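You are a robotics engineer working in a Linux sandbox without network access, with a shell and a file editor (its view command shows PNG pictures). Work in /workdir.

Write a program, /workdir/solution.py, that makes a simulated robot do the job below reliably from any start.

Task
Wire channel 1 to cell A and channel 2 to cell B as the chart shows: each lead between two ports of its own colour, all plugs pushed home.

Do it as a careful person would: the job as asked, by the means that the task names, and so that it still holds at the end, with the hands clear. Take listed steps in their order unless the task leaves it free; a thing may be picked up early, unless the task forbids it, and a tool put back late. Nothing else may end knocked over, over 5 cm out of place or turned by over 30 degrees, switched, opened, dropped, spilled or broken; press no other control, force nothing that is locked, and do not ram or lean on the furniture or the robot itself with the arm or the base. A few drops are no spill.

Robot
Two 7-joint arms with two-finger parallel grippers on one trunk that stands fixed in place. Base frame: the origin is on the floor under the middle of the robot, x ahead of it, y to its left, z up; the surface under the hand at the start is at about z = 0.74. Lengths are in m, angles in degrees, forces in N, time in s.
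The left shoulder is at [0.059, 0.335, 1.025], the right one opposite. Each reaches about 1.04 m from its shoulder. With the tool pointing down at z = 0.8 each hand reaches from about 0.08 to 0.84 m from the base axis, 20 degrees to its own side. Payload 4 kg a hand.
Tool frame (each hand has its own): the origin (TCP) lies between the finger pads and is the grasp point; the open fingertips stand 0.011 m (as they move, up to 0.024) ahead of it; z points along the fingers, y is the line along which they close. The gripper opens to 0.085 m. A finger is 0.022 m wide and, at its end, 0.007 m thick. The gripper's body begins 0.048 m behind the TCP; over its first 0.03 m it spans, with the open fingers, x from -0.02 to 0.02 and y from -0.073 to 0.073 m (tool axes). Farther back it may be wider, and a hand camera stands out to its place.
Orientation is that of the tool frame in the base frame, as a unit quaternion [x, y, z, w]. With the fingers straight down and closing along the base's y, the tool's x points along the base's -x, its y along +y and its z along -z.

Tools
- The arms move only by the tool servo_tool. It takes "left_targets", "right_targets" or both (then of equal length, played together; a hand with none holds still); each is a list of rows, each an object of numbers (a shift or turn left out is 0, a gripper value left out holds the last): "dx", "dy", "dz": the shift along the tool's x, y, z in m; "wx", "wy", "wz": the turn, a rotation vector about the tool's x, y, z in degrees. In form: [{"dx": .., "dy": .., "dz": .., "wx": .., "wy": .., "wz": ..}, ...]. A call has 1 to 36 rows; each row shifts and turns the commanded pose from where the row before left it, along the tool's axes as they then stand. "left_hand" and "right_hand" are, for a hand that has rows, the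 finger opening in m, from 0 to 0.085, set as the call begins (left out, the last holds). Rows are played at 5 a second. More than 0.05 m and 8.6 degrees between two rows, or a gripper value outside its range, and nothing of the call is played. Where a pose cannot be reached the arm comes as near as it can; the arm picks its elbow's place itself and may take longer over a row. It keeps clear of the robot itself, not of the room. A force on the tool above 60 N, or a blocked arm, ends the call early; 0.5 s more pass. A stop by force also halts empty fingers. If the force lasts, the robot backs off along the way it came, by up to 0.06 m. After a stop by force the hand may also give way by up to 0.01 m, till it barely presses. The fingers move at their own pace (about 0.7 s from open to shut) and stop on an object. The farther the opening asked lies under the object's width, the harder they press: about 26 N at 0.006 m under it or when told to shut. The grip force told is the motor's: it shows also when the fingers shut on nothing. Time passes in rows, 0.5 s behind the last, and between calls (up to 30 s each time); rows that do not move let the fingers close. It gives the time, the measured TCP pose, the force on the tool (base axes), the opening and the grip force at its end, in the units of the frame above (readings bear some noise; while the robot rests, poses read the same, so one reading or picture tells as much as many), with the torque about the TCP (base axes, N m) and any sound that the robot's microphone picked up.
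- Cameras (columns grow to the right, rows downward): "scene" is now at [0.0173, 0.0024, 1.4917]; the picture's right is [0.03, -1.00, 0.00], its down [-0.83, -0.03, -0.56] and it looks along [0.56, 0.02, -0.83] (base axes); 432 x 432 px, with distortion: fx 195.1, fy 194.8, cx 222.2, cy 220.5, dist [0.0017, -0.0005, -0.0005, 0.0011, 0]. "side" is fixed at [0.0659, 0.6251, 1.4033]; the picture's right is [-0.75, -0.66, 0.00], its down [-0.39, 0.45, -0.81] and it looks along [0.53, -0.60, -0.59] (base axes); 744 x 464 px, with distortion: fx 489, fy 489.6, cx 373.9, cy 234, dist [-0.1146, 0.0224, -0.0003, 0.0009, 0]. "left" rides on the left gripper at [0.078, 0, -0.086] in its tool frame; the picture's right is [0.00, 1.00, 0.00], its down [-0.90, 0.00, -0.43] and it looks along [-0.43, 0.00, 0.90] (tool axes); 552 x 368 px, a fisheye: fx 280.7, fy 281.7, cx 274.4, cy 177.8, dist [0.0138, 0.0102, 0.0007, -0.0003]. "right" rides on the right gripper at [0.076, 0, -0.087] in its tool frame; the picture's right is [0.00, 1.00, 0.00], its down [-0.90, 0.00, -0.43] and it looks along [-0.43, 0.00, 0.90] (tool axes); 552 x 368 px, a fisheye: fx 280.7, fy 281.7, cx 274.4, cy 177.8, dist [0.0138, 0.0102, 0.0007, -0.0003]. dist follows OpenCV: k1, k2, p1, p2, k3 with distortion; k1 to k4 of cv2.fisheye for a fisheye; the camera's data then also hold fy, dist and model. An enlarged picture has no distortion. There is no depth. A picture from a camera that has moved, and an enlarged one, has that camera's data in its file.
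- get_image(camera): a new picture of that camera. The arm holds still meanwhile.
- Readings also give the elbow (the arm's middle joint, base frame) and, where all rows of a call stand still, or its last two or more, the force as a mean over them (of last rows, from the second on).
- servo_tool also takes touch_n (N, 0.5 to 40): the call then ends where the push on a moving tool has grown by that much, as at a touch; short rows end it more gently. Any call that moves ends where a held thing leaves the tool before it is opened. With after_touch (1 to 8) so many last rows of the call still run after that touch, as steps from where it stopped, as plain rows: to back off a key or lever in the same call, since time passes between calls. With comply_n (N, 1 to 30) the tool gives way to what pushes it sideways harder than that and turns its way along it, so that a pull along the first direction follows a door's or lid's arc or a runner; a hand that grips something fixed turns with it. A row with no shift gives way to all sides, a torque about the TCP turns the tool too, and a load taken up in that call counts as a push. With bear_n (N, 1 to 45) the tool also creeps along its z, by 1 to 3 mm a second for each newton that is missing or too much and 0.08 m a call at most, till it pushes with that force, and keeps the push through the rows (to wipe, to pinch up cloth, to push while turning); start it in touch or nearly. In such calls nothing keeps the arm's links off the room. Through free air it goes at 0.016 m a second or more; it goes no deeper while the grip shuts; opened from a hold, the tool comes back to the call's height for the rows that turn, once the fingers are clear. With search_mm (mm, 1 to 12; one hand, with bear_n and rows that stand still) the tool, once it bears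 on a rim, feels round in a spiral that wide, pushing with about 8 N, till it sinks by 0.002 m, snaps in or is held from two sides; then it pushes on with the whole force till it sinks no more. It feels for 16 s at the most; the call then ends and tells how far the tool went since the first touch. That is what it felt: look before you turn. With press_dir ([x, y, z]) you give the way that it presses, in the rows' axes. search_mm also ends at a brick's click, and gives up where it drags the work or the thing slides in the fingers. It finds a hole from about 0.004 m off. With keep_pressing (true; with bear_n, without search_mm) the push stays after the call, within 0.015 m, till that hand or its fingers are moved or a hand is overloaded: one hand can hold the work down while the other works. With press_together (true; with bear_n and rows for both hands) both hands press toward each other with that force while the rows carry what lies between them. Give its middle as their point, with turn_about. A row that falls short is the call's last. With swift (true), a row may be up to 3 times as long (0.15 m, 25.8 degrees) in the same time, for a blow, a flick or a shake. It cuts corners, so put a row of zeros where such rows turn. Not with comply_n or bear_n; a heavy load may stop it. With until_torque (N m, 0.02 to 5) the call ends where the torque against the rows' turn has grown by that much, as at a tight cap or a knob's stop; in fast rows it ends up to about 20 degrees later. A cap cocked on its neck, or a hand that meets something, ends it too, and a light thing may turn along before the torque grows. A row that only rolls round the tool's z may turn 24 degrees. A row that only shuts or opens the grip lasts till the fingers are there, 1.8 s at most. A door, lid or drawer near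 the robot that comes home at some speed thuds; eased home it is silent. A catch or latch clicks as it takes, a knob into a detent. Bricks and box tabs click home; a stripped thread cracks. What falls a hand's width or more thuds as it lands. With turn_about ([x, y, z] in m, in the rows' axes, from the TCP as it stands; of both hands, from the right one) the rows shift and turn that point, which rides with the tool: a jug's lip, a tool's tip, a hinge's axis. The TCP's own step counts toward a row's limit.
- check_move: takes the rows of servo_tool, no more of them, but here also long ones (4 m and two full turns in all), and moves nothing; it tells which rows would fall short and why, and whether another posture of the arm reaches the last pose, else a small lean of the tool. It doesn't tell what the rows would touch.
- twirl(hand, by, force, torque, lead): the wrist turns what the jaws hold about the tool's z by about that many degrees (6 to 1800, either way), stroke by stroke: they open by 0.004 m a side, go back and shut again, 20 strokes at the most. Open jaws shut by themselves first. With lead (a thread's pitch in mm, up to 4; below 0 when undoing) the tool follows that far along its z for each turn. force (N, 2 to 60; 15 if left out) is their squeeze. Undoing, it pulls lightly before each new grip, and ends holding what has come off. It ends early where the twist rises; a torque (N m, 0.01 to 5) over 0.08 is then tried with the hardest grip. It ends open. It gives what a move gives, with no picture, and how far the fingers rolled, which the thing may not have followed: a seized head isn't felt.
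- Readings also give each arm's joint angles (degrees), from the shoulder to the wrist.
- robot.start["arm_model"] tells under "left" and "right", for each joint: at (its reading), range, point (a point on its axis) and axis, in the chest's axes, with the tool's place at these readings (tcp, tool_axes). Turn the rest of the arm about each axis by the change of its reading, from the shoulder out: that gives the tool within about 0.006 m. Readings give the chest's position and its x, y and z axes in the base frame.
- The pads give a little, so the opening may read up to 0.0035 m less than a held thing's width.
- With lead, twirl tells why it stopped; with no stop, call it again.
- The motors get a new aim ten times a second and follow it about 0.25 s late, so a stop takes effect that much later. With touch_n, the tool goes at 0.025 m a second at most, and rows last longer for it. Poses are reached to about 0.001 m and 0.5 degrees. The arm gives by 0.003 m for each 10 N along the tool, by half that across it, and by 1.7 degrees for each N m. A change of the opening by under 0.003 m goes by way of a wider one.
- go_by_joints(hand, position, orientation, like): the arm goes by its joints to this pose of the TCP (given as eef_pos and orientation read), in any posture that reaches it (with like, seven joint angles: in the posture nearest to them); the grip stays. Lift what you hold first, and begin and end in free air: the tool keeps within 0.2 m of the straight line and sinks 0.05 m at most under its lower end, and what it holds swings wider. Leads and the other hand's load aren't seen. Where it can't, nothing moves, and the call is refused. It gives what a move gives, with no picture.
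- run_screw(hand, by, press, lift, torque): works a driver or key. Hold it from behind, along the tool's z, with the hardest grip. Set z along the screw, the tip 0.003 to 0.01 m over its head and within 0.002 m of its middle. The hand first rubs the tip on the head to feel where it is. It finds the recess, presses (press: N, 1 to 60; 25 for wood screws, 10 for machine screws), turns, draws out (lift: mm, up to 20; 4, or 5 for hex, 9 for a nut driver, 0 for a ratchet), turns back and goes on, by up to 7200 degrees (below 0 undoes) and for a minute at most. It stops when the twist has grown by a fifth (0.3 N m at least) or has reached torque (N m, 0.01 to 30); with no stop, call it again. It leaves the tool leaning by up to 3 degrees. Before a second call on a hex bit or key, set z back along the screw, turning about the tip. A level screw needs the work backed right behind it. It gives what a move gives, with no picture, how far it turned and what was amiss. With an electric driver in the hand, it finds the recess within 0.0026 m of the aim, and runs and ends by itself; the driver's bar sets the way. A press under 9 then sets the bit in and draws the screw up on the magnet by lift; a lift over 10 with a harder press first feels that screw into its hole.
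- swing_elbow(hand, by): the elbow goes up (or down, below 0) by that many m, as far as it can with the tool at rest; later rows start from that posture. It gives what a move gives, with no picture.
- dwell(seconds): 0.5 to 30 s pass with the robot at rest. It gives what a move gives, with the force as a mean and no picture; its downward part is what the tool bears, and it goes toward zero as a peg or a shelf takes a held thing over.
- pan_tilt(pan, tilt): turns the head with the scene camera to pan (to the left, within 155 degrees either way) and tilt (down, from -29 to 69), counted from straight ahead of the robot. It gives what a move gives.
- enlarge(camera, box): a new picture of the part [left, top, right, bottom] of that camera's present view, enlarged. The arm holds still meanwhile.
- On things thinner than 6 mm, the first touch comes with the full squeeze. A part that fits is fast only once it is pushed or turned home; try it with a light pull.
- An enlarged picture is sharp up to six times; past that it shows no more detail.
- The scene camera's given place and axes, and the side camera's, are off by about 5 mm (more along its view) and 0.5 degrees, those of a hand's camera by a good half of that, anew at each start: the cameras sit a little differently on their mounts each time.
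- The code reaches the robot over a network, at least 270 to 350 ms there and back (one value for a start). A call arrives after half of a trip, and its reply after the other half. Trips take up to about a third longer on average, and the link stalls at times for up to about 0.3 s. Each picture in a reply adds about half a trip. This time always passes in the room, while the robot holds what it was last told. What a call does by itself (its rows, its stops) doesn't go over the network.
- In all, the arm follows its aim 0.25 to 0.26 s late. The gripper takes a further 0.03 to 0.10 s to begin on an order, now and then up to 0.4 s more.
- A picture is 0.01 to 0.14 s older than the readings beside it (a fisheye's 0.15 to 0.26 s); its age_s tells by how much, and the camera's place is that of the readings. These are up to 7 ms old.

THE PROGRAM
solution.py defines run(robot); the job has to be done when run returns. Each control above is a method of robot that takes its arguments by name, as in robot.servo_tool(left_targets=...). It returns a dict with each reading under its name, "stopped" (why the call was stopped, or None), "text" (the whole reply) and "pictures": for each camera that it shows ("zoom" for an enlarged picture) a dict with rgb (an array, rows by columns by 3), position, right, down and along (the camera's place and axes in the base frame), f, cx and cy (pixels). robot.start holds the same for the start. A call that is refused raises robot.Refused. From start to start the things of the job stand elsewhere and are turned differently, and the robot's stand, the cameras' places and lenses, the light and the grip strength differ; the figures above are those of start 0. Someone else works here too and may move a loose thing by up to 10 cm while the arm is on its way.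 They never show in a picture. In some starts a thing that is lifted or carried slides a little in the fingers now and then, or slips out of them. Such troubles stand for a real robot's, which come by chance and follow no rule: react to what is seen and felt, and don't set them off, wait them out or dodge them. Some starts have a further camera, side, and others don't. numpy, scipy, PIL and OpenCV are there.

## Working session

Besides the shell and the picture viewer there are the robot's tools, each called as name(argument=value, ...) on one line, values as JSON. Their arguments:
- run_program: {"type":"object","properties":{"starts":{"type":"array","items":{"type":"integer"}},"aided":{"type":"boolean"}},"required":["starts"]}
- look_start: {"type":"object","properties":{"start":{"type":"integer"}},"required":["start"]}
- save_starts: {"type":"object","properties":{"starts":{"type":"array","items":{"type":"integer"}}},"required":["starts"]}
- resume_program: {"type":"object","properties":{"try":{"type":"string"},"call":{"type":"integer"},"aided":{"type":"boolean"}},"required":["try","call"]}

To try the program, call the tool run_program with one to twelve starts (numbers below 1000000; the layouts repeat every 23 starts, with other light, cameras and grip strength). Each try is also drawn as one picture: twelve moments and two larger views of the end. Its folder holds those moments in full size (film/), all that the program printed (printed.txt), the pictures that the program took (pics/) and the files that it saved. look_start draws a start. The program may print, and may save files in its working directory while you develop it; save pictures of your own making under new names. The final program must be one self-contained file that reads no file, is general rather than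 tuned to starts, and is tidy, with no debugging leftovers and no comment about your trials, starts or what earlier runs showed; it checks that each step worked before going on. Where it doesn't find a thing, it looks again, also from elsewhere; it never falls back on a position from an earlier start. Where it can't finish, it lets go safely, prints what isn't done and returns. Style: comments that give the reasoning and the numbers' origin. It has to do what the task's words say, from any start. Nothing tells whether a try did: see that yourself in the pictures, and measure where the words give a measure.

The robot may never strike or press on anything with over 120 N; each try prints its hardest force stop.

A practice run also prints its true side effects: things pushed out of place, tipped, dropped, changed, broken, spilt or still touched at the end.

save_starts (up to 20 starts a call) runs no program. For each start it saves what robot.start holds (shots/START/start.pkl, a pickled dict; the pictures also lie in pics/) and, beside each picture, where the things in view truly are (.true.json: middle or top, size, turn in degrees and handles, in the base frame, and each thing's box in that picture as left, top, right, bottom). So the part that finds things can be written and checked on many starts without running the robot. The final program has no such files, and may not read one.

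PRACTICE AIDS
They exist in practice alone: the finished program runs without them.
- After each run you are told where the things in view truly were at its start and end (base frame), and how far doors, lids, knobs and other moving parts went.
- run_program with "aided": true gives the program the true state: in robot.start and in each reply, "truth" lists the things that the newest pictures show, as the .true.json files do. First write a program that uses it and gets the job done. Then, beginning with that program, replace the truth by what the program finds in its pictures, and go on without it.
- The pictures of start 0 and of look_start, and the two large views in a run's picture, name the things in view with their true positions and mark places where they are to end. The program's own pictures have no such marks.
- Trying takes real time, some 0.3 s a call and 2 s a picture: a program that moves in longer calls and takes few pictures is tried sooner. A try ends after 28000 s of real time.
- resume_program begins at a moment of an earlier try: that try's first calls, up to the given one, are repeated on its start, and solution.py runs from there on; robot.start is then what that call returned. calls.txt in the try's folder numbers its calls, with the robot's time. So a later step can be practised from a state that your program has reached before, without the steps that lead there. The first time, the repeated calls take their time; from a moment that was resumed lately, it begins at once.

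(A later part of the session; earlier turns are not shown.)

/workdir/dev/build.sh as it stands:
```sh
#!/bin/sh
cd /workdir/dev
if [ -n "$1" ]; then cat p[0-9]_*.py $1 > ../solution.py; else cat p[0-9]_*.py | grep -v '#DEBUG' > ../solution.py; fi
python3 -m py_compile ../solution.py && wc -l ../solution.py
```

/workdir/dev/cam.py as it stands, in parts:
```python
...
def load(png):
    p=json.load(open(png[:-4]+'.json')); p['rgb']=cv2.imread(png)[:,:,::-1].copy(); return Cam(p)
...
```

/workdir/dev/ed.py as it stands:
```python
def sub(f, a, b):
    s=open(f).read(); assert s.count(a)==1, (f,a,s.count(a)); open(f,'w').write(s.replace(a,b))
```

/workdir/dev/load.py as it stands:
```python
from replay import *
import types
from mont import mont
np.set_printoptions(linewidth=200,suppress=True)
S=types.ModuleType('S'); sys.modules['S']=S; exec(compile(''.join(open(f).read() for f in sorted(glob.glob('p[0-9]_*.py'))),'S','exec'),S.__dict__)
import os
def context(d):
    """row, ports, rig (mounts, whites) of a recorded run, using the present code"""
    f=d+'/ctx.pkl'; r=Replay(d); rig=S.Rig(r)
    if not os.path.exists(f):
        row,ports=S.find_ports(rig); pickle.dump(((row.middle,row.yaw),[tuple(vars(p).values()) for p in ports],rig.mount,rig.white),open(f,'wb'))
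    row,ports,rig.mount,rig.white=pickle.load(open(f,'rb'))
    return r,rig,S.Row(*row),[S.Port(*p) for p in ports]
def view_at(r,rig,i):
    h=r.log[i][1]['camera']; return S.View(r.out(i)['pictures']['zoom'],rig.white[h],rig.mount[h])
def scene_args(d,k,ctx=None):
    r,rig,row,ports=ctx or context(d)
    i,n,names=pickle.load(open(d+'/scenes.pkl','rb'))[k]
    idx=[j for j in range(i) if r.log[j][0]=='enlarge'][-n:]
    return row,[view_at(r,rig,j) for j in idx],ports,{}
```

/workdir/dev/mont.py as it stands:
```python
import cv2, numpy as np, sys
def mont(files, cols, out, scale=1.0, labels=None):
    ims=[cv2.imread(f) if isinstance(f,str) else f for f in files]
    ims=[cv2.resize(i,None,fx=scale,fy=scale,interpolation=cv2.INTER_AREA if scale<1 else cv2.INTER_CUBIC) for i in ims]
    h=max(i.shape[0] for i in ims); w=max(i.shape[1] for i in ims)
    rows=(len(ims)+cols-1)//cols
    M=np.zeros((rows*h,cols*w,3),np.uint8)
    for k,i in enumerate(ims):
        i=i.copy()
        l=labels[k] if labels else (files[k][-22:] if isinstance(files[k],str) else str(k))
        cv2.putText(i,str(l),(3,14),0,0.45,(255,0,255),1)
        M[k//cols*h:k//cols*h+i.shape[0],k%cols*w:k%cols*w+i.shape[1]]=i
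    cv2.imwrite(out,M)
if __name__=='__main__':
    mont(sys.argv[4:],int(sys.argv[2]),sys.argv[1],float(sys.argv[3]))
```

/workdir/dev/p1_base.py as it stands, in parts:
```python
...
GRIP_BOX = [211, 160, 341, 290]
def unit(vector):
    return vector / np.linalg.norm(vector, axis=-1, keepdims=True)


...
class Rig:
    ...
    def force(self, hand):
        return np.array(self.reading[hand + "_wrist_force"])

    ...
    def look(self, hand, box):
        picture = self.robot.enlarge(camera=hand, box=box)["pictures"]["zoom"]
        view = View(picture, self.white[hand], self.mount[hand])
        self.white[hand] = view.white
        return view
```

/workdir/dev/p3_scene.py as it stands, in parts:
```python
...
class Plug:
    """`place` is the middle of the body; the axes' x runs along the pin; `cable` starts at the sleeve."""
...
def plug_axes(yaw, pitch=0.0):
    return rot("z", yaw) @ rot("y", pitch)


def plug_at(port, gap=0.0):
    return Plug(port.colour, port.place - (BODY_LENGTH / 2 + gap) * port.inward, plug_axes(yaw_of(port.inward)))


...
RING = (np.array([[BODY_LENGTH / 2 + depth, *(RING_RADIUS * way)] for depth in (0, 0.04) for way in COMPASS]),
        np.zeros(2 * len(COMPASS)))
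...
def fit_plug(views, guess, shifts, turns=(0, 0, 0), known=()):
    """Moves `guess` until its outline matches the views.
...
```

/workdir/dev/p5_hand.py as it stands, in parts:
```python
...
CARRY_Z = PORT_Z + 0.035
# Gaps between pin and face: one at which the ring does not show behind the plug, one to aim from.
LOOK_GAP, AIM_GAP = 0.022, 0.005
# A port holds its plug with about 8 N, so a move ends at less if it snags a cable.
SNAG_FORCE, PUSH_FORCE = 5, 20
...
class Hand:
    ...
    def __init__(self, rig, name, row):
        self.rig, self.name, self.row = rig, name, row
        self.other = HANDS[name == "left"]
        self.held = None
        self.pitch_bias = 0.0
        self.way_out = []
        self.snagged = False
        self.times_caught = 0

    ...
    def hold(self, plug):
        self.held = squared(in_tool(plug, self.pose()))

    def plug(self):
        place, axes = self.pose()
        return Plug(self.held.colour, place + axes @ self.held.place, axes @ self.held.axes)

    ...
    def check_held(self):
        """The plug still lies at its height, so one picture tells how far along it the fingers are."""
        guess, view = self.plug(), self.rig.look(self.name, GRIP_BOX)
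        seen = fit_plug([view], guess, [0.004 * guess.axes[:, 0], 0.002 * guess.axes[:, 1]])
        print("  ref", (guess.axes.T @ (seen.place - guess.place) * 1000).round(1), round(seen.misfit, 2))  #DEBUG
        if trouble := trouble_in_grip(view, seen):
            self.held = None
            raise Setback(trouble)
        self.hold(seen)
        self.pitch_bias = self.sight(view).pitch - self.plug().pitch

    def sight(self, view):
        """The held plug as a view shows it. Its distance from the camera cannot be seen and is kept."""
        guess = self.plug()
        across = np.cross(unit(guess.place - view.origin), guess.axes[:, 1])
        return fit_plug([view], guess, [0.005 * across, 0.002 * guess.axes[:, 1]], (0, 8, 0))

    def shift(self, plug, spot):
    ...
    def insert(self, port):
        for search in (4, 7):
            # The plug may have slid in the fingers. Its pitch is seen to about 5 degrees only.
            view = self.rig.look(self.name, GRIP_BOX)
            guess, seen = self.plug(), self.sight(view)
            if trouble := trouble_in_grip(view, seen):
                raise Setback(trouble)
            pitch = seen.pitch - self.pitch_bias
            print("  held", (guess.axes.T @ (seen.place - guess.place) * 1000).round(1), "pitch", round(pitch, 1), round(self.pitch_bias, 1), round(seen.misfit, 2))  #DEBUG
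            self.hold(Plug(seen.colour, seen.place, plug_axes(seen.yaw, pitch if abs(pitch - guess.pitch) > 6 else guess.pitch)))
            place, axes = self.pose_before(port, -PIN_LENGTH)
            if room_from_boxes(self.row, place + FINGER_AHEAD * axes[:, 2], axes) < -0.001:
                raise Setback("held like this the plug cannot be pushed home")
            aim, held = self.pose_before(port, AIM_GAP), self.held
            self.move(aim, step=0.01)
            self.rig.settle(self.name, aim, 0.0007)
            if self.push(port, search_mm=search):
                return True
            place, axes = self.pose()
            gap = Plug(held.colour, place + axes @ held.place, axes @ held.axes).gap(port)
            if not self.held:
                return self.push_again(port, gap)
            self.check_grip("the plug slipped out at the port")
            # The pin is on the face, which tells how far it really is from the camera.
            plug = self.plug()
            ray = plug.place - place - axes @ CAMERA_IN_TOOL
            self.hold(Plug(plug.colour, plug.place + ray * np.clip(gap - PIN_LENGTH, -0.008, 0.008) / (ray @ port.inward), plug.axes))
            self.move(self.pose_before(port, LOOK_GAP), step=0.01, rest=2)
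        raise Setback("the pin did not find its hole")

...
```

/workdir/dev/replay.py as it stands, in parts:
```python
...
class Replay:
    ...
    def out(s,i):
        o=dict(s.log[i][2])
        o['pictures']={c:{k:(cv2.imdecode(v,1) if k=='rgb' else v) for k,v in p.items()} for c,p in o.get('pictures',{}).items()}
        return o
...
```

View /workdir/dev/m.png

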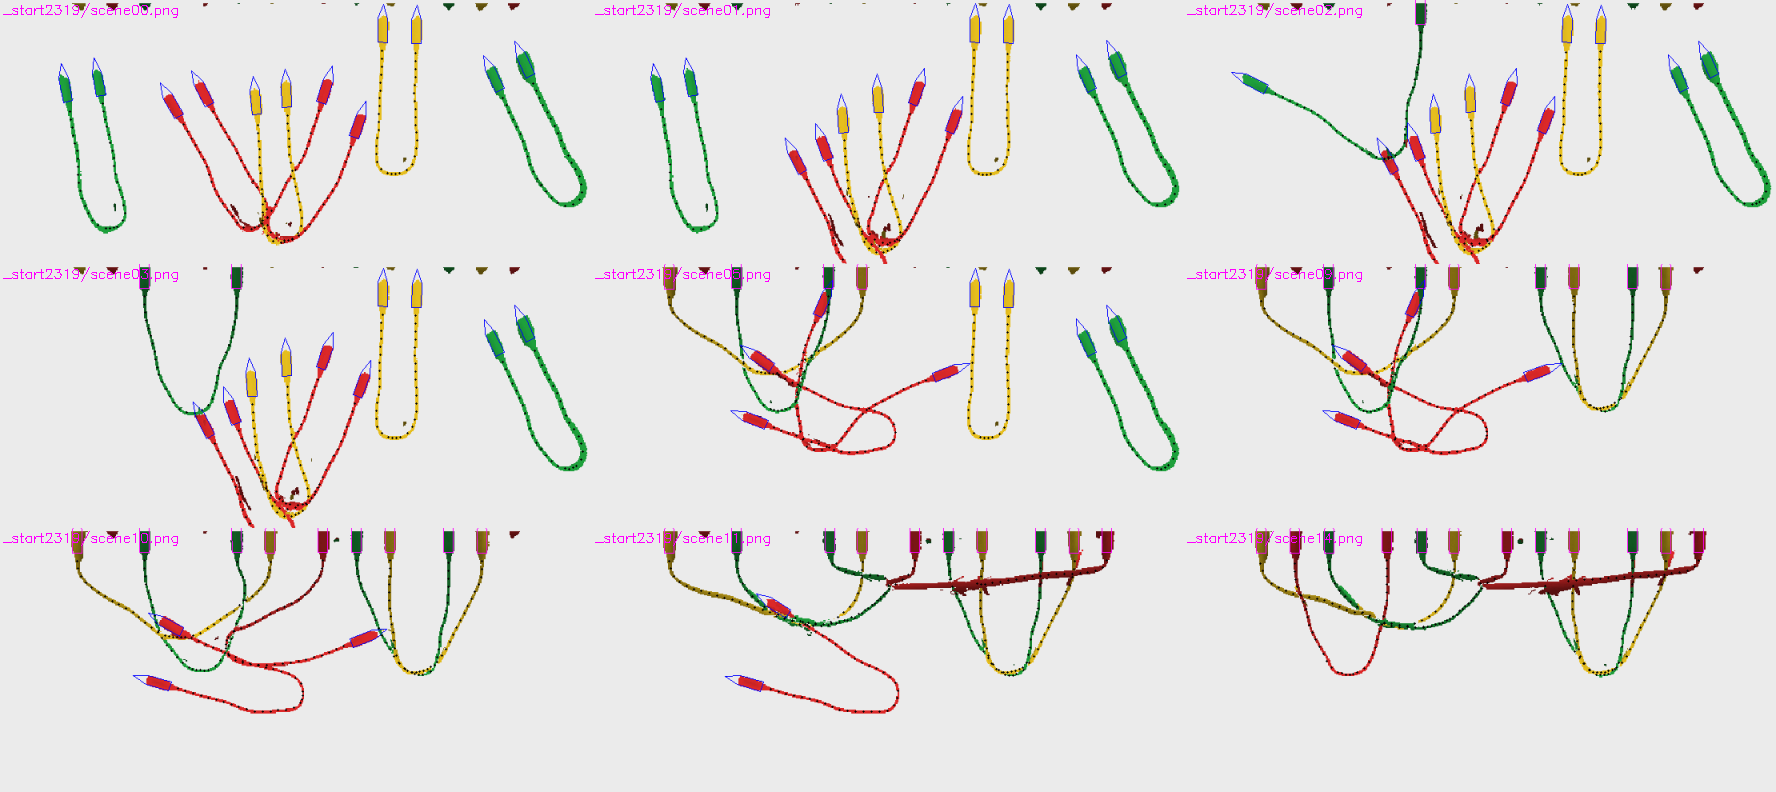

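View /workdir/dev/m2.png

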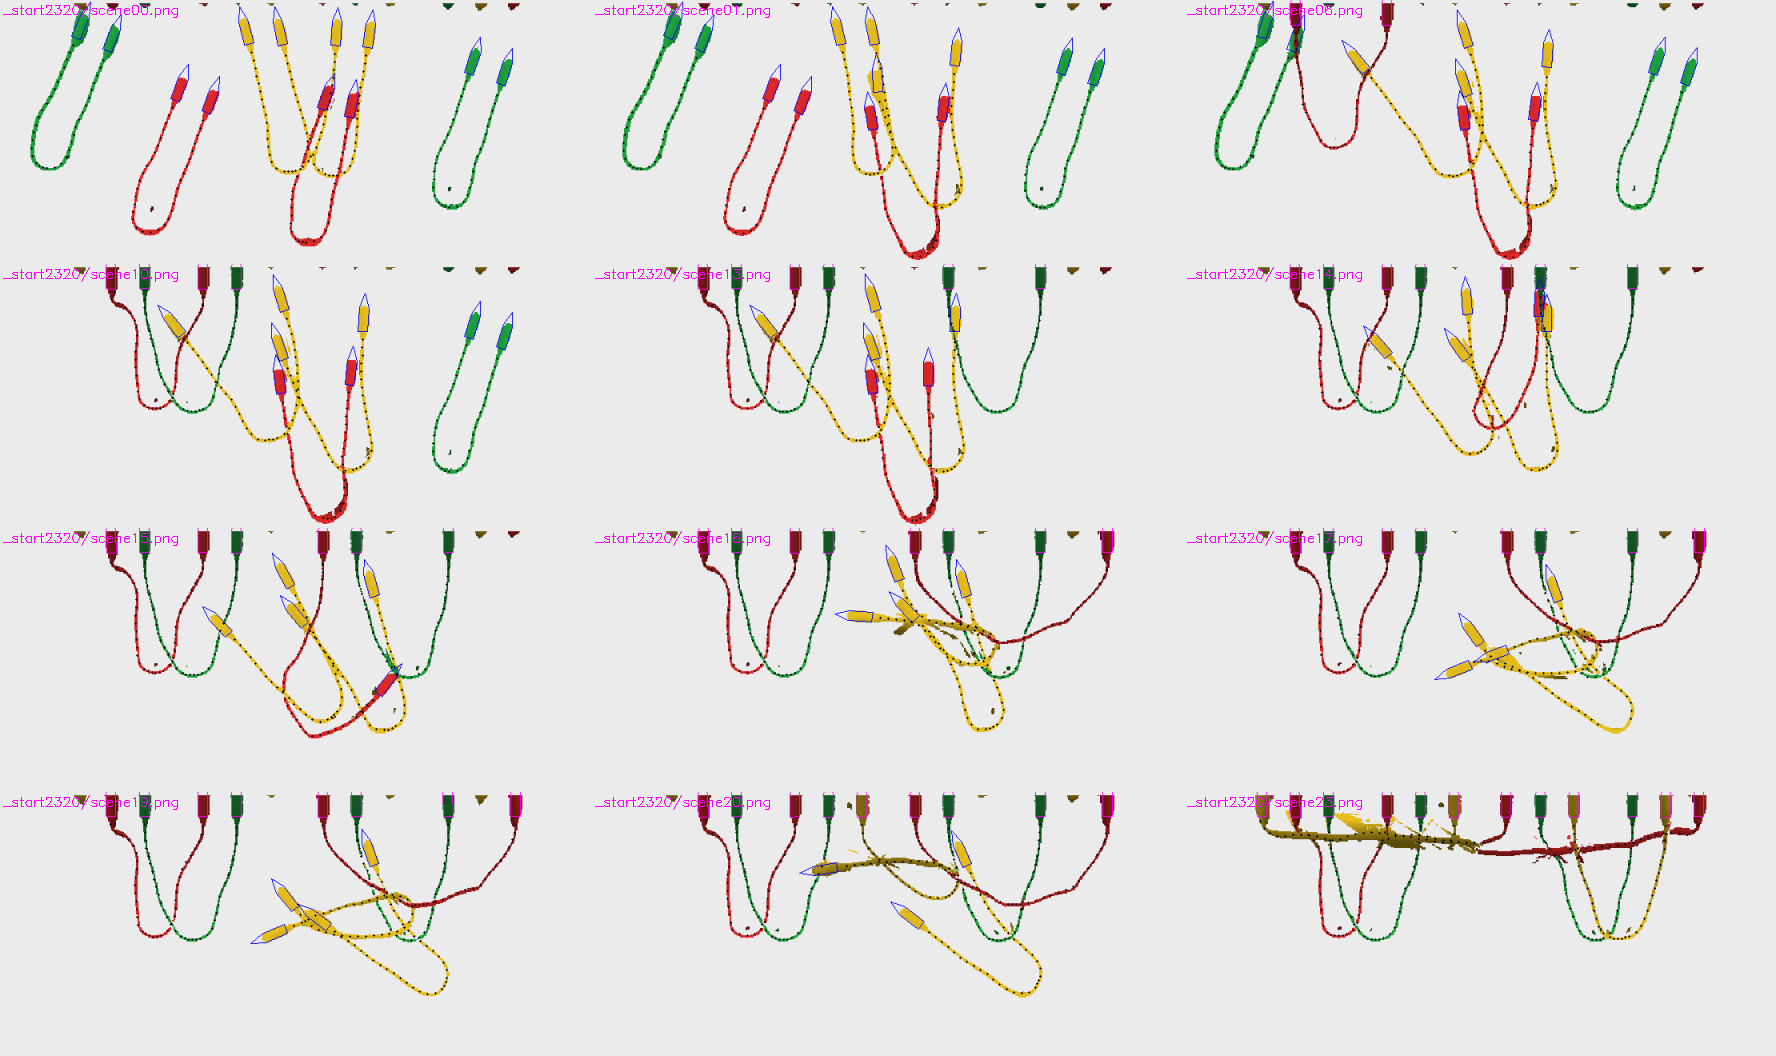

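```bash
cd /workdir/dev && cat t14.py t16.py replay.py; for a in 1019:13 45:5 1012:8; do s=${a%:*}; k=${a#*:}; grep -A8 -E "^S$k " ../runs/013_start$s/notes.txt | cut -c1-150; done
```

```text
from load import *
from scipy.spatial.transform import Rotation as R
for d in sys.argv[1:]:
    r=Replay(d); out=[]
    for h in ('left','right'):
        ref=None
        for i,(n,kw,o,_) in enumerate(r.log):
            if n!='servo_tool' or h+'_targets' not in kw: continue
            p=np.array(o[h+'_eef_pos']); A=R.from_quat(o[h+'_orientation']).as_matrix(); tips=p+0.024*A[:,2]
            T=[t for t in (o.get('truth') or []) if 'plug' in t['name'] and np.linalg.norm(np.array(t['centre'])-tips)<0.02]
            if not T or not 0.009<o[h+'_gripper_width']<0.014 or 'search_mm' in kw: ref=None; continue
            t=min(T,key=lambda t:np.linalg.norm(np.array(t['centre'])-tips))
            cur=np.append(A.T@(np.array(t['centre'])-tips)*1000,(90-t.get('tilt',90))+np.degrees(np.arccos(-A[2,2])))
            if ref is not None and (np.abs(cur-ref)[:3].max()>1.6 or abs(cur-ref)[3]>2.5): out.append((i,h[0],(cur-ref).round(0).tolist()))
            ref=cur
    print(d[-8:],out)
from load import *
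ims=[]
for a in sys.argv[1:]:
    d,ks=a.split(':'); d='../runs/'+d; r=Replay(d); sc=pickle.load(open(d+'/scenes.pkl','rb'))
    for k in map(int,ks.split(',')):
        E=[i for i in range(sc[k][0],sc[k+1][0]) if r.log[i][0]=='enlarge' and r.log[i][1]['box']==S.GRIP_BOX][:2]
        for i in (E+E)[:2]:
            im=cv2.resize(r.out(i)['pictures']['zoom']['rgb'][...,::-1].copy(),(250,250),interpolation=cv2.INTER_AREA)
            cv2.putText(im,'%s:%d'%(d[-7:],k),(5,245),0,0.5,(255,255,255),1); ims.append(im)
mont(ims,6,'m.png',1)
import pickle,cv2,numpy as np,glob,time,sys
class End(Exception): pass
class Replay:
    Refused=RuntimeError
    def __init__(s,d):
        s.start,s.log=pickle.load(open(d+'/log.pkl','rb')); s.i=0
    def out(s,i):
        o=dict(s.log[i][2])
        o['pictures']={c:{k:(cv2.imdecode(v,1) if k=='rgb' else v) for k,v in p.items()} for c,p in o.get('pictures',{}).items()}
        return o
    def __getattr__(s,name):
        def call(**kw):
            if s.i>=len(s.log) or s.log[s.i][0]!=name: raise End(f'{s.i} {name}')
            s.i+=1; return s.out(s.i-1)
        return call
    def truth(s,i0,i1):
        T={}
        for l in s.log[i0:i1]:
            for t in l[2].get('truth') or []:
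                if 'plug' in t['name']: T[tuple(t['centre'])]=t
        return list(T.values())
BGR={'red':(40,40,220),'green':(60,160,30),'yellow':(30,190,230)}
def draw(S,sc,k=1.5):
    im=np.full(sc.maps['red'].shape+(3,),235,np.uint8)
    H=np.zeros(im.shape[:2])
    for c in sc.maps:
        m=(sc.maps[c]>0)&(sc.heights[c]>=H); H[m]=sc.heights[c][m]
        im[m]=np.clip(np.array(BGR[c])*(1-np.clip((sc.heights[c][m,None]-0.745)/0.09,0,0.6)),0,255)
    im=cv2.resize(im,None,fx=k,fy=k,interpolation=cv2.INTER_NEAREST)
    px=lambda p:((sc.cell(p)[...,::-1]+0.5)*k).astype(np.int32)
    for p in sc.plugs:
        q=p.place+np.array([[.015,.006,0],[.031,0,0],[.015,-.006,0],[-.015,-.006,0],[-.015,.006,0]])@p.axes.T
        cv2.polylines(im,[px(q)],True,(255,0,0) if p.port is None else (255,0,255),1)
        if p.cable is not None:
            for u in px(p.cable[::2]): cv2.circle(im,tuple(map(int,u)),1,(0,0,0),-1)
    return im
S13 call 344 plugs 12 sure 12 seated 9 paired 12
T yellow ch2  right from 31 -105 z6 yaw 18 p-0  cost 1/1 tilt 28 open 26 entry [-3. -0.] back 0 stalk 0
  grip [-1.2 -1.1 -0.8] 0.0124
  ref [-0.2 -1.4 -0. ] 0.06
  held [ 1.3 -1.5  2.7] pitch -12.3 2.4 0.11
  in [ 3.4 -0.9 -1.4] [0.0001, -0.0007, -0.0002] None [-6.8 -0.6 -0.6] 730.3
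  held [-0.2 -1.8 -0.2] pitch -0.7 2.4 0.32
  in [0.2 0.5 7.2] [0.0003, -0.0003, 0.0071] None [-7.8  3.   0.4] 755.3
  ! the pin did not find its hole.
S5 call 143 plugs 12 sure 12 seated 5 paired 12
T red ch1  left from 32 181 z6 yaw 6 p-0  cost 5/5 tilt 28 open 26 entry [-13. -20.] back 0 stalk 0
  grip [-0.2  0.  -0.4] 0.0119
  ref [-0.9  0.5 -0. ] 0.13
  held [1.3 0.1 3. ] pitch -8.8 -0.0 0.13
  in [36.6  3.5 -5.2] [0.0376, 0.0043, 0.0015] None [-0.2 -0.5  0.1] 342.1
  ! the plug fell out of its port.
S6 call 172 plugs 12 sure 12 seated 5 paired 12
T red ch1  left from 29 129 z10 yaw -22 p11  cost 1/1 tilt 17 open 26 entry [-3. -0.] back 0 stalk 0
S8 call 228 plugs 12 sure 12 seated 6 paired 12
T red cell B  right from 58 -51 z6 yaw 47 p-0  cost 7/5 tilt 28 open 26 entry [-13.  20.] back 0 stalk 0
  grip [-0.2 -1.4  0.2] 0.0124
  ref [-2.9 -1.2 -0. ] 0.1
  held [ 1.8 -1.6  3.9] pitch -6.8 -0.5 0.11
  in [34.7  4.9 -5.9] [0.0376, 0.0048, 0.0014] None [-0.2  0.7  0.6] 496.6
  ! the plug fell out of its port.
S9 call 260 plugs 12 sure 12 seated 6 paired 12
T red cell B  right from 38 -286 z7 yaw -23 p1  cost 0/0 tilt 17 open 26 entry [-3. -0.] back 0 stalk 0
```

```bash
cd /workdir/dev && export OMP_NUM_THREADS=1 OPENBLAS_NUM_THREADS=1 && cat > t23.py <<'E'
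from load import *
from scipy.spatial.transform import Rotation as R
ims=[]
for a in sys.argv[1:]:
    d,k=a.split(':'); k=int(k); d='../runs/'+d; r=Replay(d); sc=pickle.load(open(d+'/scenes.pkl','rb'))
    print(a)
    for i in range(sc[k][0],sc[k+1][0]):
        n,kw,o,_=r.log[i]
        if n=='enlarge' and kw['box']==S.GRIP_BOX:
            h=kw['camera']
            im=cv2.resize(r.out(i)['pictures']['zoom']['rgb'][...,::-1].copy(),(330,330),interpolation=cv2.INTER_AREA)
            cv2.putText(im,'%s:%d'%(d[-7:],i),(5,325),0,0.5,(255,255,255),1); ims.append(im)
            for j in (i-1,i):
                o=r.log[j][2]
                if h+'_eef_pos' not in o: continue
                p=np.array(o[h+'_eef_pos']); A=R.from_quat(o[h+'_orientation']).as_matrix(); tips=p+0.024*A[:,2]
                T=[t for t in (o.get('truth') or []) if 'plug' in t['name'] and np.linalg.norm(np.array(t['centre'])-tips)<0.025]
                print('  ',j,'tips',tips.round(4),'tilt %.1f'%np.degrees(np.arccos(-A[2,2])),'w',o[h+'_gripper_width'],'F',o[h+'_wrist_force'],[(((np.array(t['centre'])-tips)*1000).round(1).tolist(),t.get('tilt'),t['yaw'],t.get('foot_top_z')) for t in T])
mont(ims,5,'m.png',1)
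E
python3 t23.py 013_start1019:13 013_start45:5 013_start1012:8 014_start2314:8 014_start2314:10
```

```text
013_start1019:13
   349 tips [ 0.6843 -0.0629  0.7454] tilt 28.0 w 0.0124 F [-0.4, -0.1, 1.2] [([7.7, 2.9, 0.6], 90, -73.0, [0.74, 0.752])]
   351 tips [ 0.6613 -0.0723  0.7862] tilt 28.0 w 0.0124 F [0.2, 0.2, 0.1] [([8.7, 0.3, 0.8], 90, -90.0, [0.781, 0.793])]
   358 tips [ 0.6676 -0.0746  0.7827] tilt 16.3 w 0.0124 F [0.4, 0.9, -0.4] [([8.4, -0.4, -1.7], 79, -90.0, [0.77, 0.793])]
013_start45:5
   148 tips [0.624  0.2254 0.7458] tilt 28.2 w 0.0119 F [-0.1, -0.7, 0.5] [([17.0, 1.6, 0.2], 90, -85.0, [0.74, 0.752])]
   150 tips [0.6021 0.1617 0.785 ] tilt 28.4 w 0.0119 F [0.4, 0.4, 0.4] [([17.9, 0.3, 0.0], 90, -90.0, [0.779, 0.791])]
013_start1012:8
   236 tips [ 0.554  -0.0174  0.7464] tilt 27.8 w 0.0124 F [-0.2, -1.0, 0.7] [([12.0, 13.4, -0.4], 90, -42.0, [0.74, 0.752])]
   239 tips [ 0.5555 -0.2292  0.7857] tilt 27.9 w 0.0118 F [0.8, -0.7, -0.7] [([17.5, 0.2, -0.7], 90, -89.0, [0.779, 0.791])]
014_start2314:8
   226 tips [ 0.5662 -0.28    0.7462] tilt 28.1 w 0.012 F [0.2, 0.0, 0.6] []
   228 tips [ 0.5619 -0.3354  0.7859] tilt 28.2 w 0.012 F [-0.5, 0.9, -1.0] []
   234 tips [ 0.5677 -0.3391  0.7821] tilt 15.8 w 0.012 F [0.1, 0.2, -0.1] []
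014_start2314:10
   300 tips [ 0.5438 -0.3334  0.7467] tilt 27.8 w 0.012 F [-0.9, -0.2, -0.4] []
   302 tips [ 0.5607 -0.337   0.783 ] tilt 27.9 w 0.012 F [0.7, 0.6, 0.3] []
```

View /workdir/dev/m.png

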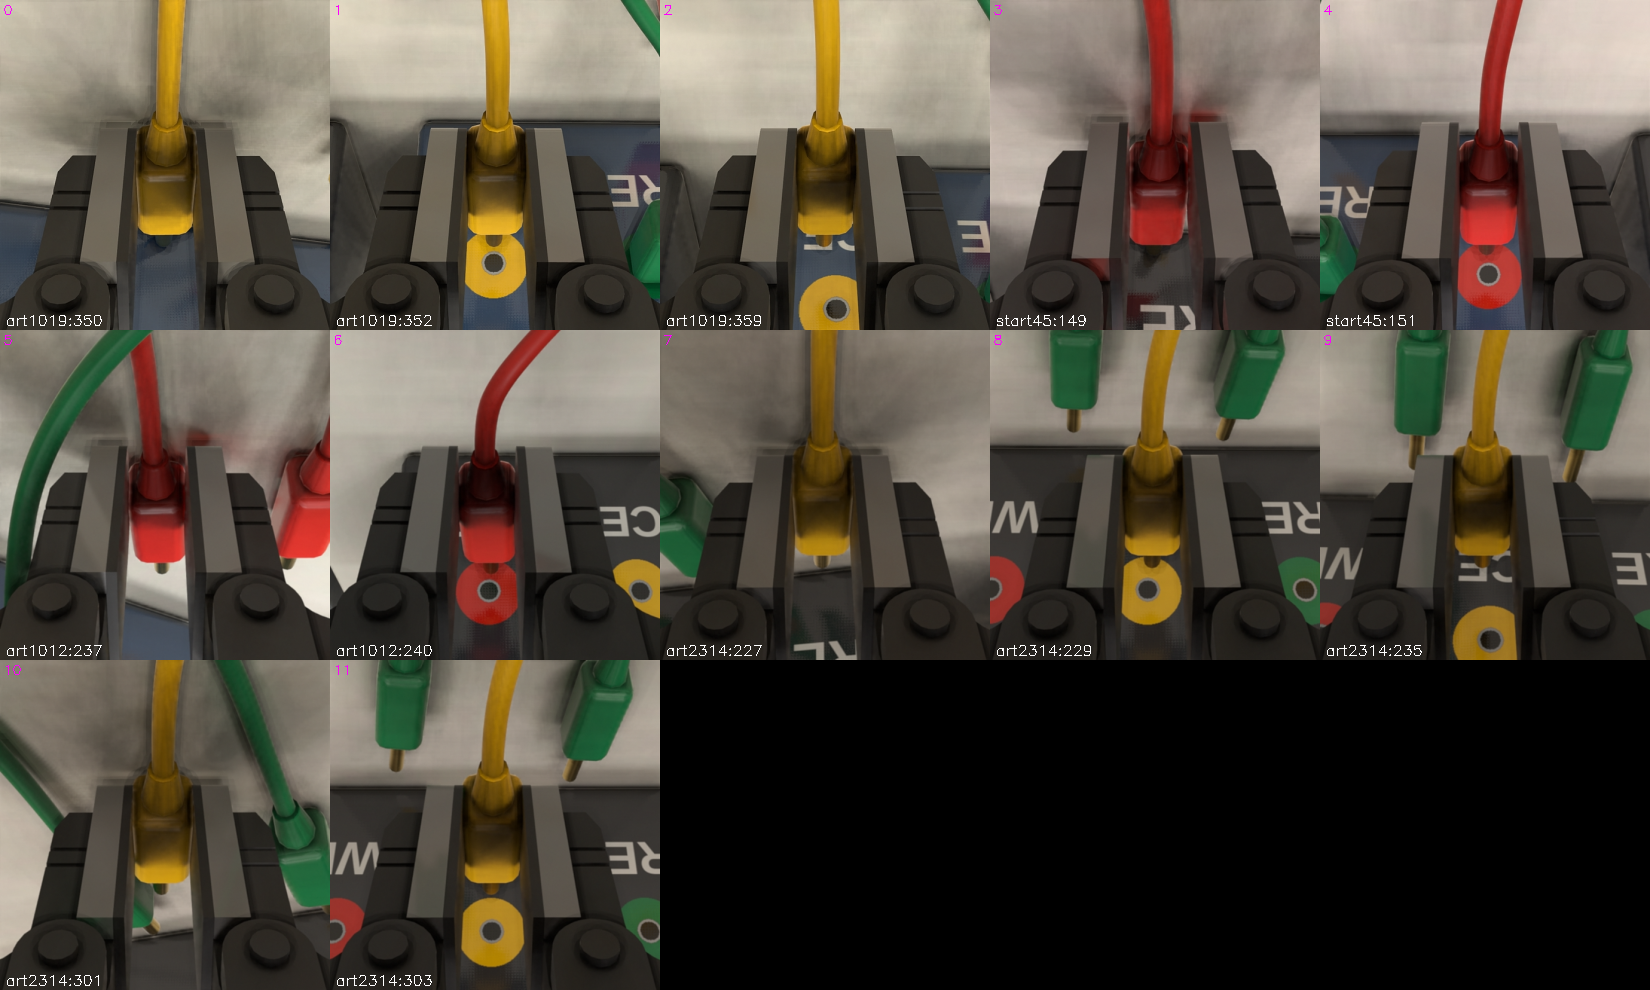

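```bash
cd /workdir/dev && export OMP_NUM_THREADS=1 OPENBLAS_NUM_THREADS=1 && cat > t24.py <<'E'
from load import *
from scipy.spatial.transform import Rotation as R
res=[]
for d in sys.argv[1:]:
    r,rig,row,ports=context(d)
    for i,(n,kw,o,_) in enumerate(r.log):
        if n!='enlarge' or kw['box']!=S.GRIP_BOX: continue
        h=kw['camera']; o=r.log[i-1][2]
        p=np.array(o[h+'_eef_pos']); A=R.from_quat(o[h+'_orientation']).as_matrix(); tips=p+0.024*A[:,2]
        if tips[2]<0.775: continue
        port=min(ports,key=lambda q:abs(q.place[1]-tips[1]))
        if abs(port.place[1]-tips[1])>0.006: continue
        v=view_at(r,rig,i); g=S.plug_at(port,0.04); g.place=g.place+g.axes[:,1]*((tips-g.place)@g.axes[:,1])
        across=np.cross(S.unit(g.place-v.origin),g.axes[:,1])
        out=[]
        for known in ((),[(S.plug_at(port),[S.RING])],[(S.plug_at(port),[(S.RING[0],S.RING[1]+0.001)])]):
            s=S.fit_plug([v],g,[0.005*across,0.002*g.axes[:,1]],(0,8,0),known)
            out+=[s.pitch,(s.place-g.place)@across*1000,s.misfit]
        res.append((d[-9:],i,port.colour,round(np.degrees(np.arccos(-A[2,2]))),np.array(out)))
for x in res:
    o=x[4]
    if abs(o[0]-o[3])>1.5 or abs(o[0]-o[6])>1.5: print(*x[:4],o.round(2))
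for lo,hi in ((0,22),(23,50)):
    M=np.array([x[4] for x in res if lo<=x[3]<=hi]); print(len(M),M.mean(0).round(2),M.std(0).round(2))
E
(timeout 570 python3 t24.py ../runs/013_start{1019,45,1012,1017,61,55} > a.txt 2>&1 &) ; timeout 570 python3 t24.py ../runs/014_start{2314,2320,2318,2312,2316,2317} > b.txt 2>&1; sleep 5; cat a.txt b.txt
```

```text
start1019 352 yellow 28 [-9.23  4.77  0.1  -0.04  2.4   0.1   0.25  2.29  0.1 ]
start1019 444 red 28 [-0.06 -1.12  0.22 -0.06 -1.12  0.09  1.52 -1.51  0.07]
3_start45 151 red 28 [-9.22  3.61  0.13  1.19  1.13  0.1   1.63  1.03  0.09]
3_start45 229 yellow 28 [-1.53  1.01  0.21  0.63  0.65  0.11  0.82  0.64  0.1 ]
start1012 240 red 28 [-6.75  4.85  0.1   0.84  2.21  0.1   0.96  2.09  0.1 ]
start1012 312 red 28 [0.03 1.61 0.23 1.69 0.99 0.12 1.75 0.97 0.11]
start1012 380 yellow 28 [-0.61  0.77  0.27  1.38  0.53  0.16  1.9   0.5   0.15]
start1012 436 yellow 28 [-1.32  0.8   0.18  1.21  0.59  0.08  1.43  0.57  0.07]
start1017 111 red 28 [-1.82 -0.7   0.27  1.02 -1.23  0.11  1.47 -1.31  0.1 ]
start1017 329 yellow 28 [-0.71  0.89  0.23  2.28  0.51  0.12  2.34  0.5   0.11]
3_start61 191 yellow 28 [-0.32  0.07  0.2   2.14 -0.25  0.08  2.78 -0.32  0.08]
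59 [2.73 0.09 0.18 2.79 0.1  0.13 2.81 0.1  0.12] [1.67 1.11 0.06 1.68 1.12 0.06 1.67 1.12 0.06]
17 [-1.18  1.11  0.2   1.41  0.51  0.1   1.68  0.45  0.1 ] [3.69 1.71 0.05 1.02 0.98 0.02 0.93 1.   0.02]
start2314 179 yellow 17 [0.38 2.8  0.22 2.43 2.65 0.15 2.53 2.6  0.15]
start2314 229 yellow 28 [-10.58   3.64   0.11   0.63   0.86   0.09   0.92   0.82   0.08]
start2314 266 yellow 28 [-9.97  3.79  0.13  0.99  1.13  0.13  1.1   1.1   0.11]
start2314 303 yellow 28 [-3.54 -0.78  0.23  2.51 -1.71  0.09  2.57 -1.69  0.08]
start2320 460 yellow 28 [-1.83  0.53  0.29  1.57  0.17  0.17  1.81  0.16  0.16]
start2320 487 yellow 18 [-0.15  2.09  0.15  1.43  2.06  0.1   1.46  2.06  0.1 ]
start2316 328 yellow 18 [0.16 3.5  0.15 2.19 3.32 0.09 2.47 3.28 0.09]
61 [3.02 0.24 0.18 3.16 0.23 0.12 3.18 0.23 0.12] [2.18 1.18 0.06 2.06 1.17 0.06 2.06 1.16 0.06]
15 [-0.32  0.71  0.24  1.9   0.24  0.13  2.04  0.22  0.13] [4.26 1.34 0.07 0.76 0.8  0.05 0.69 0.79 0.05]
```

```bash
cd /workdir/dev && export OMP_NUM_THREADS=1 OPENBLAS_NUM_THREADS=1 && cat > t25.py <<'E'
from load import *
import re
from scipy.spatial.transform import Rotation as R
rows=[]
for d in sorted(glob.glob('../runs/01[23]_*')):
    L=[l for l in open(d+'/notes.txt') if l.startswith(('  held','T '))]
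    H=[];T=None
    for l in L:
        if l.startswith('T '): T=l
        else: H.append((T,l))
    r=Replay(d); E=[]
    for i,(n,kw,o,_) in enumerate(r.log):
        if n!='enlarge' or kw['box']!=S.GRIP_BOX: continue
        h=kw['camera']; o=r.log[i-1][2]
        p=np.array(o[h+'_eef_pos']); A=R.from_quat(o[h+'_orientation']).as_matrix(); tips=p+0.024*A[:,2]
        prev=r.log[i-1][1]
        if h+'_hand' in prev and prev[h+'_hand']==0.0: continue
        Tr=[t for t in (o.get('truth') or []) if 'plug' in t['name'] and np.linalg.norm(np.array(t['centre'])-tips)<0.025]
        E.append(90-Tr[0].get('tilt',90) if Tr else None)
    if len(E)!=len(H): print('skip',d,len(E),len(H)); continue
    for (T,l),e in zip(H,E):
        p,b,m=map(float,re.search(r'pitch (\S+) (\S+) (\S+)',l).groups())
        if e is not None: rows.append((e,p+b,b,m,int(re.search(r'tilt (\d+)',T).group(1)),d[-9:]))
M=np.array([x[:5] for x in rows]); print(len(M))
for x in rows:
    if abs(x[0])>=4 or abs(x[1]-2.5)>4 or abs(x[2]-3)>4: print(x)
K=M[M[:,4]<23]
print('truth sd',K[:,0].std(),'const',(K[:,1]-K[:,0]).mean(),(K[:,1]-K[:,0]).std(),'measured',(K[:,1]-K[:,2]-K[:,0]).mean(),(K[:,1]-K[:,2]-K[:,0]).std())
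E
timeout 570 python3 t25.py
```

```text
254
(18, -18.1, -22.1, 0.34, 24, '2_start29')
(-5, 6.7, -2.3, 0.18, 23, '2_start29')
(-13, 13.100000000000001, 14.3, 0.16, 18, '2_start29')
(-17, -8.9, -7.4, 0.27, 1, '2_start29')
(-18, -4.9, -7.4, 0.32, 1, '2_start29')
(-4, -3.3000000000000003, 0.9, 0.12, 14, '2_start29')
(-18, -19.9, -14.3, 0.17, 10, '2_start29')
(-12, -3.0999999999999996, -4.1, 0.22, 37, '2_start29')
(4, 7.4, 7.4, 0.27, 22, '2_start32')
(-4, 0.5, 0.2, 0.32, 13, '2_start32')
(0, -3.8000000000000003, 2.4, 0.16, 28, '2_start32')
(-1, 1.1, -1.4, 0.18, 28, '2_start34')
(0, 2.8999999999999995, -1.7, 0.16, 18, '2_start37')
(0, 4.199999999999999, -1.4, 0.15, 18, '2_start37')
(-8, -5.2, -3.7, 0.2, 20, '2_start37')
(0, 1.1999999999999997, -2.1, 0.2, 28, '2_start38')
(-6, -1.4, 0.4, 0.3, 14, '2_start38')
(-5, -0.8, -0.2, 0.27, 13, '2_start39')
(-11, -1.2000000000000002, -2.1, 0.21, 7, '2_start39')
(4, 5.5, 6.5, 0.15, 18, '2_start42')
(-4, -1.2, -0.5, 0.18, 18, '2_start42')
(0, -7.3, -0.5, 0.11, 28, 'start1012')
(-1, -1.5999999999999999, 1.3, 0.18, 28, 'start1012')
(-1, 0.1999999999999993, -8.3, 0.2, 28, 'start1017')
(0, -9.9, 2.4, 0.11, 28, 'start1019')
(11, 1.7, 2.4, 0.32, 28, 'start1019')
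(0, -8.8, -0.0, 0.13, 28, '3_start45')
(-7, -1.9000000000000001, -0.8, 0.22, 11, '3_start45')
(-1, -3.1, 1.9, 0.23, 28, '3_start52')
(-4, -0.5, 0.8, 0.19, 6, '3_start55')
(5, 5.5, 5.8, 0.13, 18, '3_start59')
(-4, -1.2999999999999998, 2.2, 0.11, 18, '3_start59')
(0, -0.49999999999999956, -4.1, 0.16, 28, '3_start61')
(-6, -2.6999999999999997, 3.4, 0.33, 4, '3_start61')
(-4, -1.3, -0.9, 0.1, 14, '3_start65')
(-9, -3.5999999999999996, -4.6, 0.14, 14, '3_start65')
truth sd 2.819863100750947 const 2.903720930232558 2.1320554808172454 measured 0.24930232558139537 3.123427898772725
```

```bash
cd /workdir/dev && mkdir -p v3 && cp p[0-9]_*.py v3/ && python3 - <<'E'
from ed import sub
sub('p5_hand.py','''        self.pitch_bias = 0.0
''','')
sub('p5_hand.py','''        self.pitch_bias = self.sight(view).pitch - self.plug().pitch

    def sight(self, view):
        """The held plug as a view shows it. Its distance from the camera cannot be seen and is kept."""
        guess = self.plug()
        across = np.cross(unit(guess.place - view.origin), guess.axes[:, 1])
        return fit_plug([view], guess, [0.005 * across, 0.002 * guess.axes[:, 1]], (0, 8, 0))
''','''
    def sight(self, view, port):
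        """The held plug as a view shows it. Its distance from the camera cannot be seen and is kept."""
        guess = self.plug()
        across = np.cross(unit(guess.place - view.origin), guess.axes[:, 1])
        # The port's ring has the plug's colour; touching its outline, it would pass for more plug.
        return fit_plug([view], guess, [0.005 * across, 0.002 * guess.axes[:, 1]], (0, 8, 0), [(plug_at(port), [RING])])
''')
sub('p5_hand.py','''            # The plug may have slid in the fingers. Its pitch is seen to about 5 degrees only.
            view = self.rig.look(self.name, GRIP_BOX)
            guess, seen = self.plug(), self.sight(view)
''','''            # The plug may have slid or tipped in the fingers.
            view = self.rig.look(self.name, GRIP_BOX)
            guess, seen = self.plug(), self.sight(view, port)
''')
sub('p5_hand.py','''            pitch = seen.pitch - self.pitch_bias
''','''            pitch = seen.pitch - PITCH_BIAS
''')
sub('p5_hand.py','''round(self.pitch_bias, 1), ''','''PITCH_BIAS, ''')
sub('p5_hand.py','''            self.hold(Plug(seen.colour, seen.place, plug_axes(seen.yaw, pitch if abs(pitch - guess.pitch) > 6 else guess.pitch)))
''','''            tipped = abs(pitch - guess.pitch) > PITCH_DOUBT
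            self.hold(Plug(seen.colour, seen.place, plug_axes(seen.yaw, pitch if tipped else guess.pitch)))
''')
sub('p5_hand.py','''# Gaps between pin and face: one at which the ring does not show behind the plug, one to aim from.
LOOK_GAP, AIM_GAP = 0.022, 0.005
''','''# Gaps between pin and face: one at which the plug does not hide the ring, one to aim from.
LOOK_GAP, AIM_GAP = 0.022, 0.005
# In the hand's own camera a level plug seems to point down a little, give or take 2 degrees.
PITCH_BIAS, PITCH_DOUBT = 2.5, 5
''')
E
./build.sh && awk 'length>120 {print FILENAME":"FNR": "$0}' p[0-9]_*.py | grep -v DEBUG
```

```text
1657 ../solution.py
p3_scene.py:126:     ways = np.array([[*shift, 0, 0, 0] for shift in shifts] + [[0, 0, 0, *turn] for turn in np.diag(turns) if turn.any()])
p3_scene.py:192:         self.joined = {seated[port]: seated[other] for port, other in joined.items() if port in seated and other in seated}
p3_scene.py:269:         plug = best_fit(fit_plug(views, plug_at(port, gap), 0.004 * np.eye(3), known=[(home, [RING])]) for gap in (0.0, 0.01))
p3_scene.py:313:             if plug.misfit > CLEAN and any(np.linalg.norm(plug.place - other.place) < 0.03 for other in found[index + 1:]):
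p4_grasp.py:162:                     abs(along - GRIP_AT) / 0.006 + raised / 0.002 + (WORK_OPEN - opening) / 0.006 + abs(tilt - TILTS[0]) / 16)
p4_grasp.py:163:               for along in (GRIP_AT, 0.0, -0.008, -0.013) for raised in (0.0, 0.003) for opening in (WORK_OPEN, 0.020, 0.017)]
p4_grasp.py:189:     for before, aside, yaw in itertools.product(np.arange(0.075, 0.23, 0.015), np.arange(-0.07, 0.071, 0.01), (-25, 0, 25)):
p4_grasp.py:198:             spots.append((np.linalg.norm(way) / 0.022 + detour / 0.05 + abs(turn) / 90 + abs(now + turn) / 25 + crowding, spot))
p4_grasp.py:207:         cost += sum(min(shortage(room_from(around.soft, place, *hand)), 1.5) for place in (tips, (tips + grasp.path[-1]) / 2))
p5_hand.py:117:         rows = {hand + "_targets": rows_along(self.rig.pose(hand), path, [2] * len(path)) for hand, path in paths.items()}
p5_hand.py:141:         rig.move({self.name: [(above, axes), (place, axes)], other: [self.row.rest_pose(other)] * 2}, grip=grasp.opening)
p5_hand.py:252:             self.hold(Plug(plug.colour, plug.place + ray * np.clip(gap - PIN_LENGTH, -0.008, 0.008) / (ray @ port.inward), plug.axes))
p6_plan.py:7:     return next(other for other in ports if other is not port and (other.hand, other.colour) == (port.hand, port.colour))
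p6_plan.py:16:         self.points = np.concatenate([part for plug in plugs for part in (balls_of(plug)[:, :3], plug.cable[:HALF_CABLE])])
p6_plan.py:32:         crossings = self.points[np.nonzero((np.linalg.norm(apart[..., :2], axis=2) < 0.0045) & (apart[..., 2] > 0.001))[0]]
p6_plan.py:79:     return min(itertools.permutations(leads), key=lambda order: sum(harms[pair] for pair in itertools.combinations(order, 2)))
```

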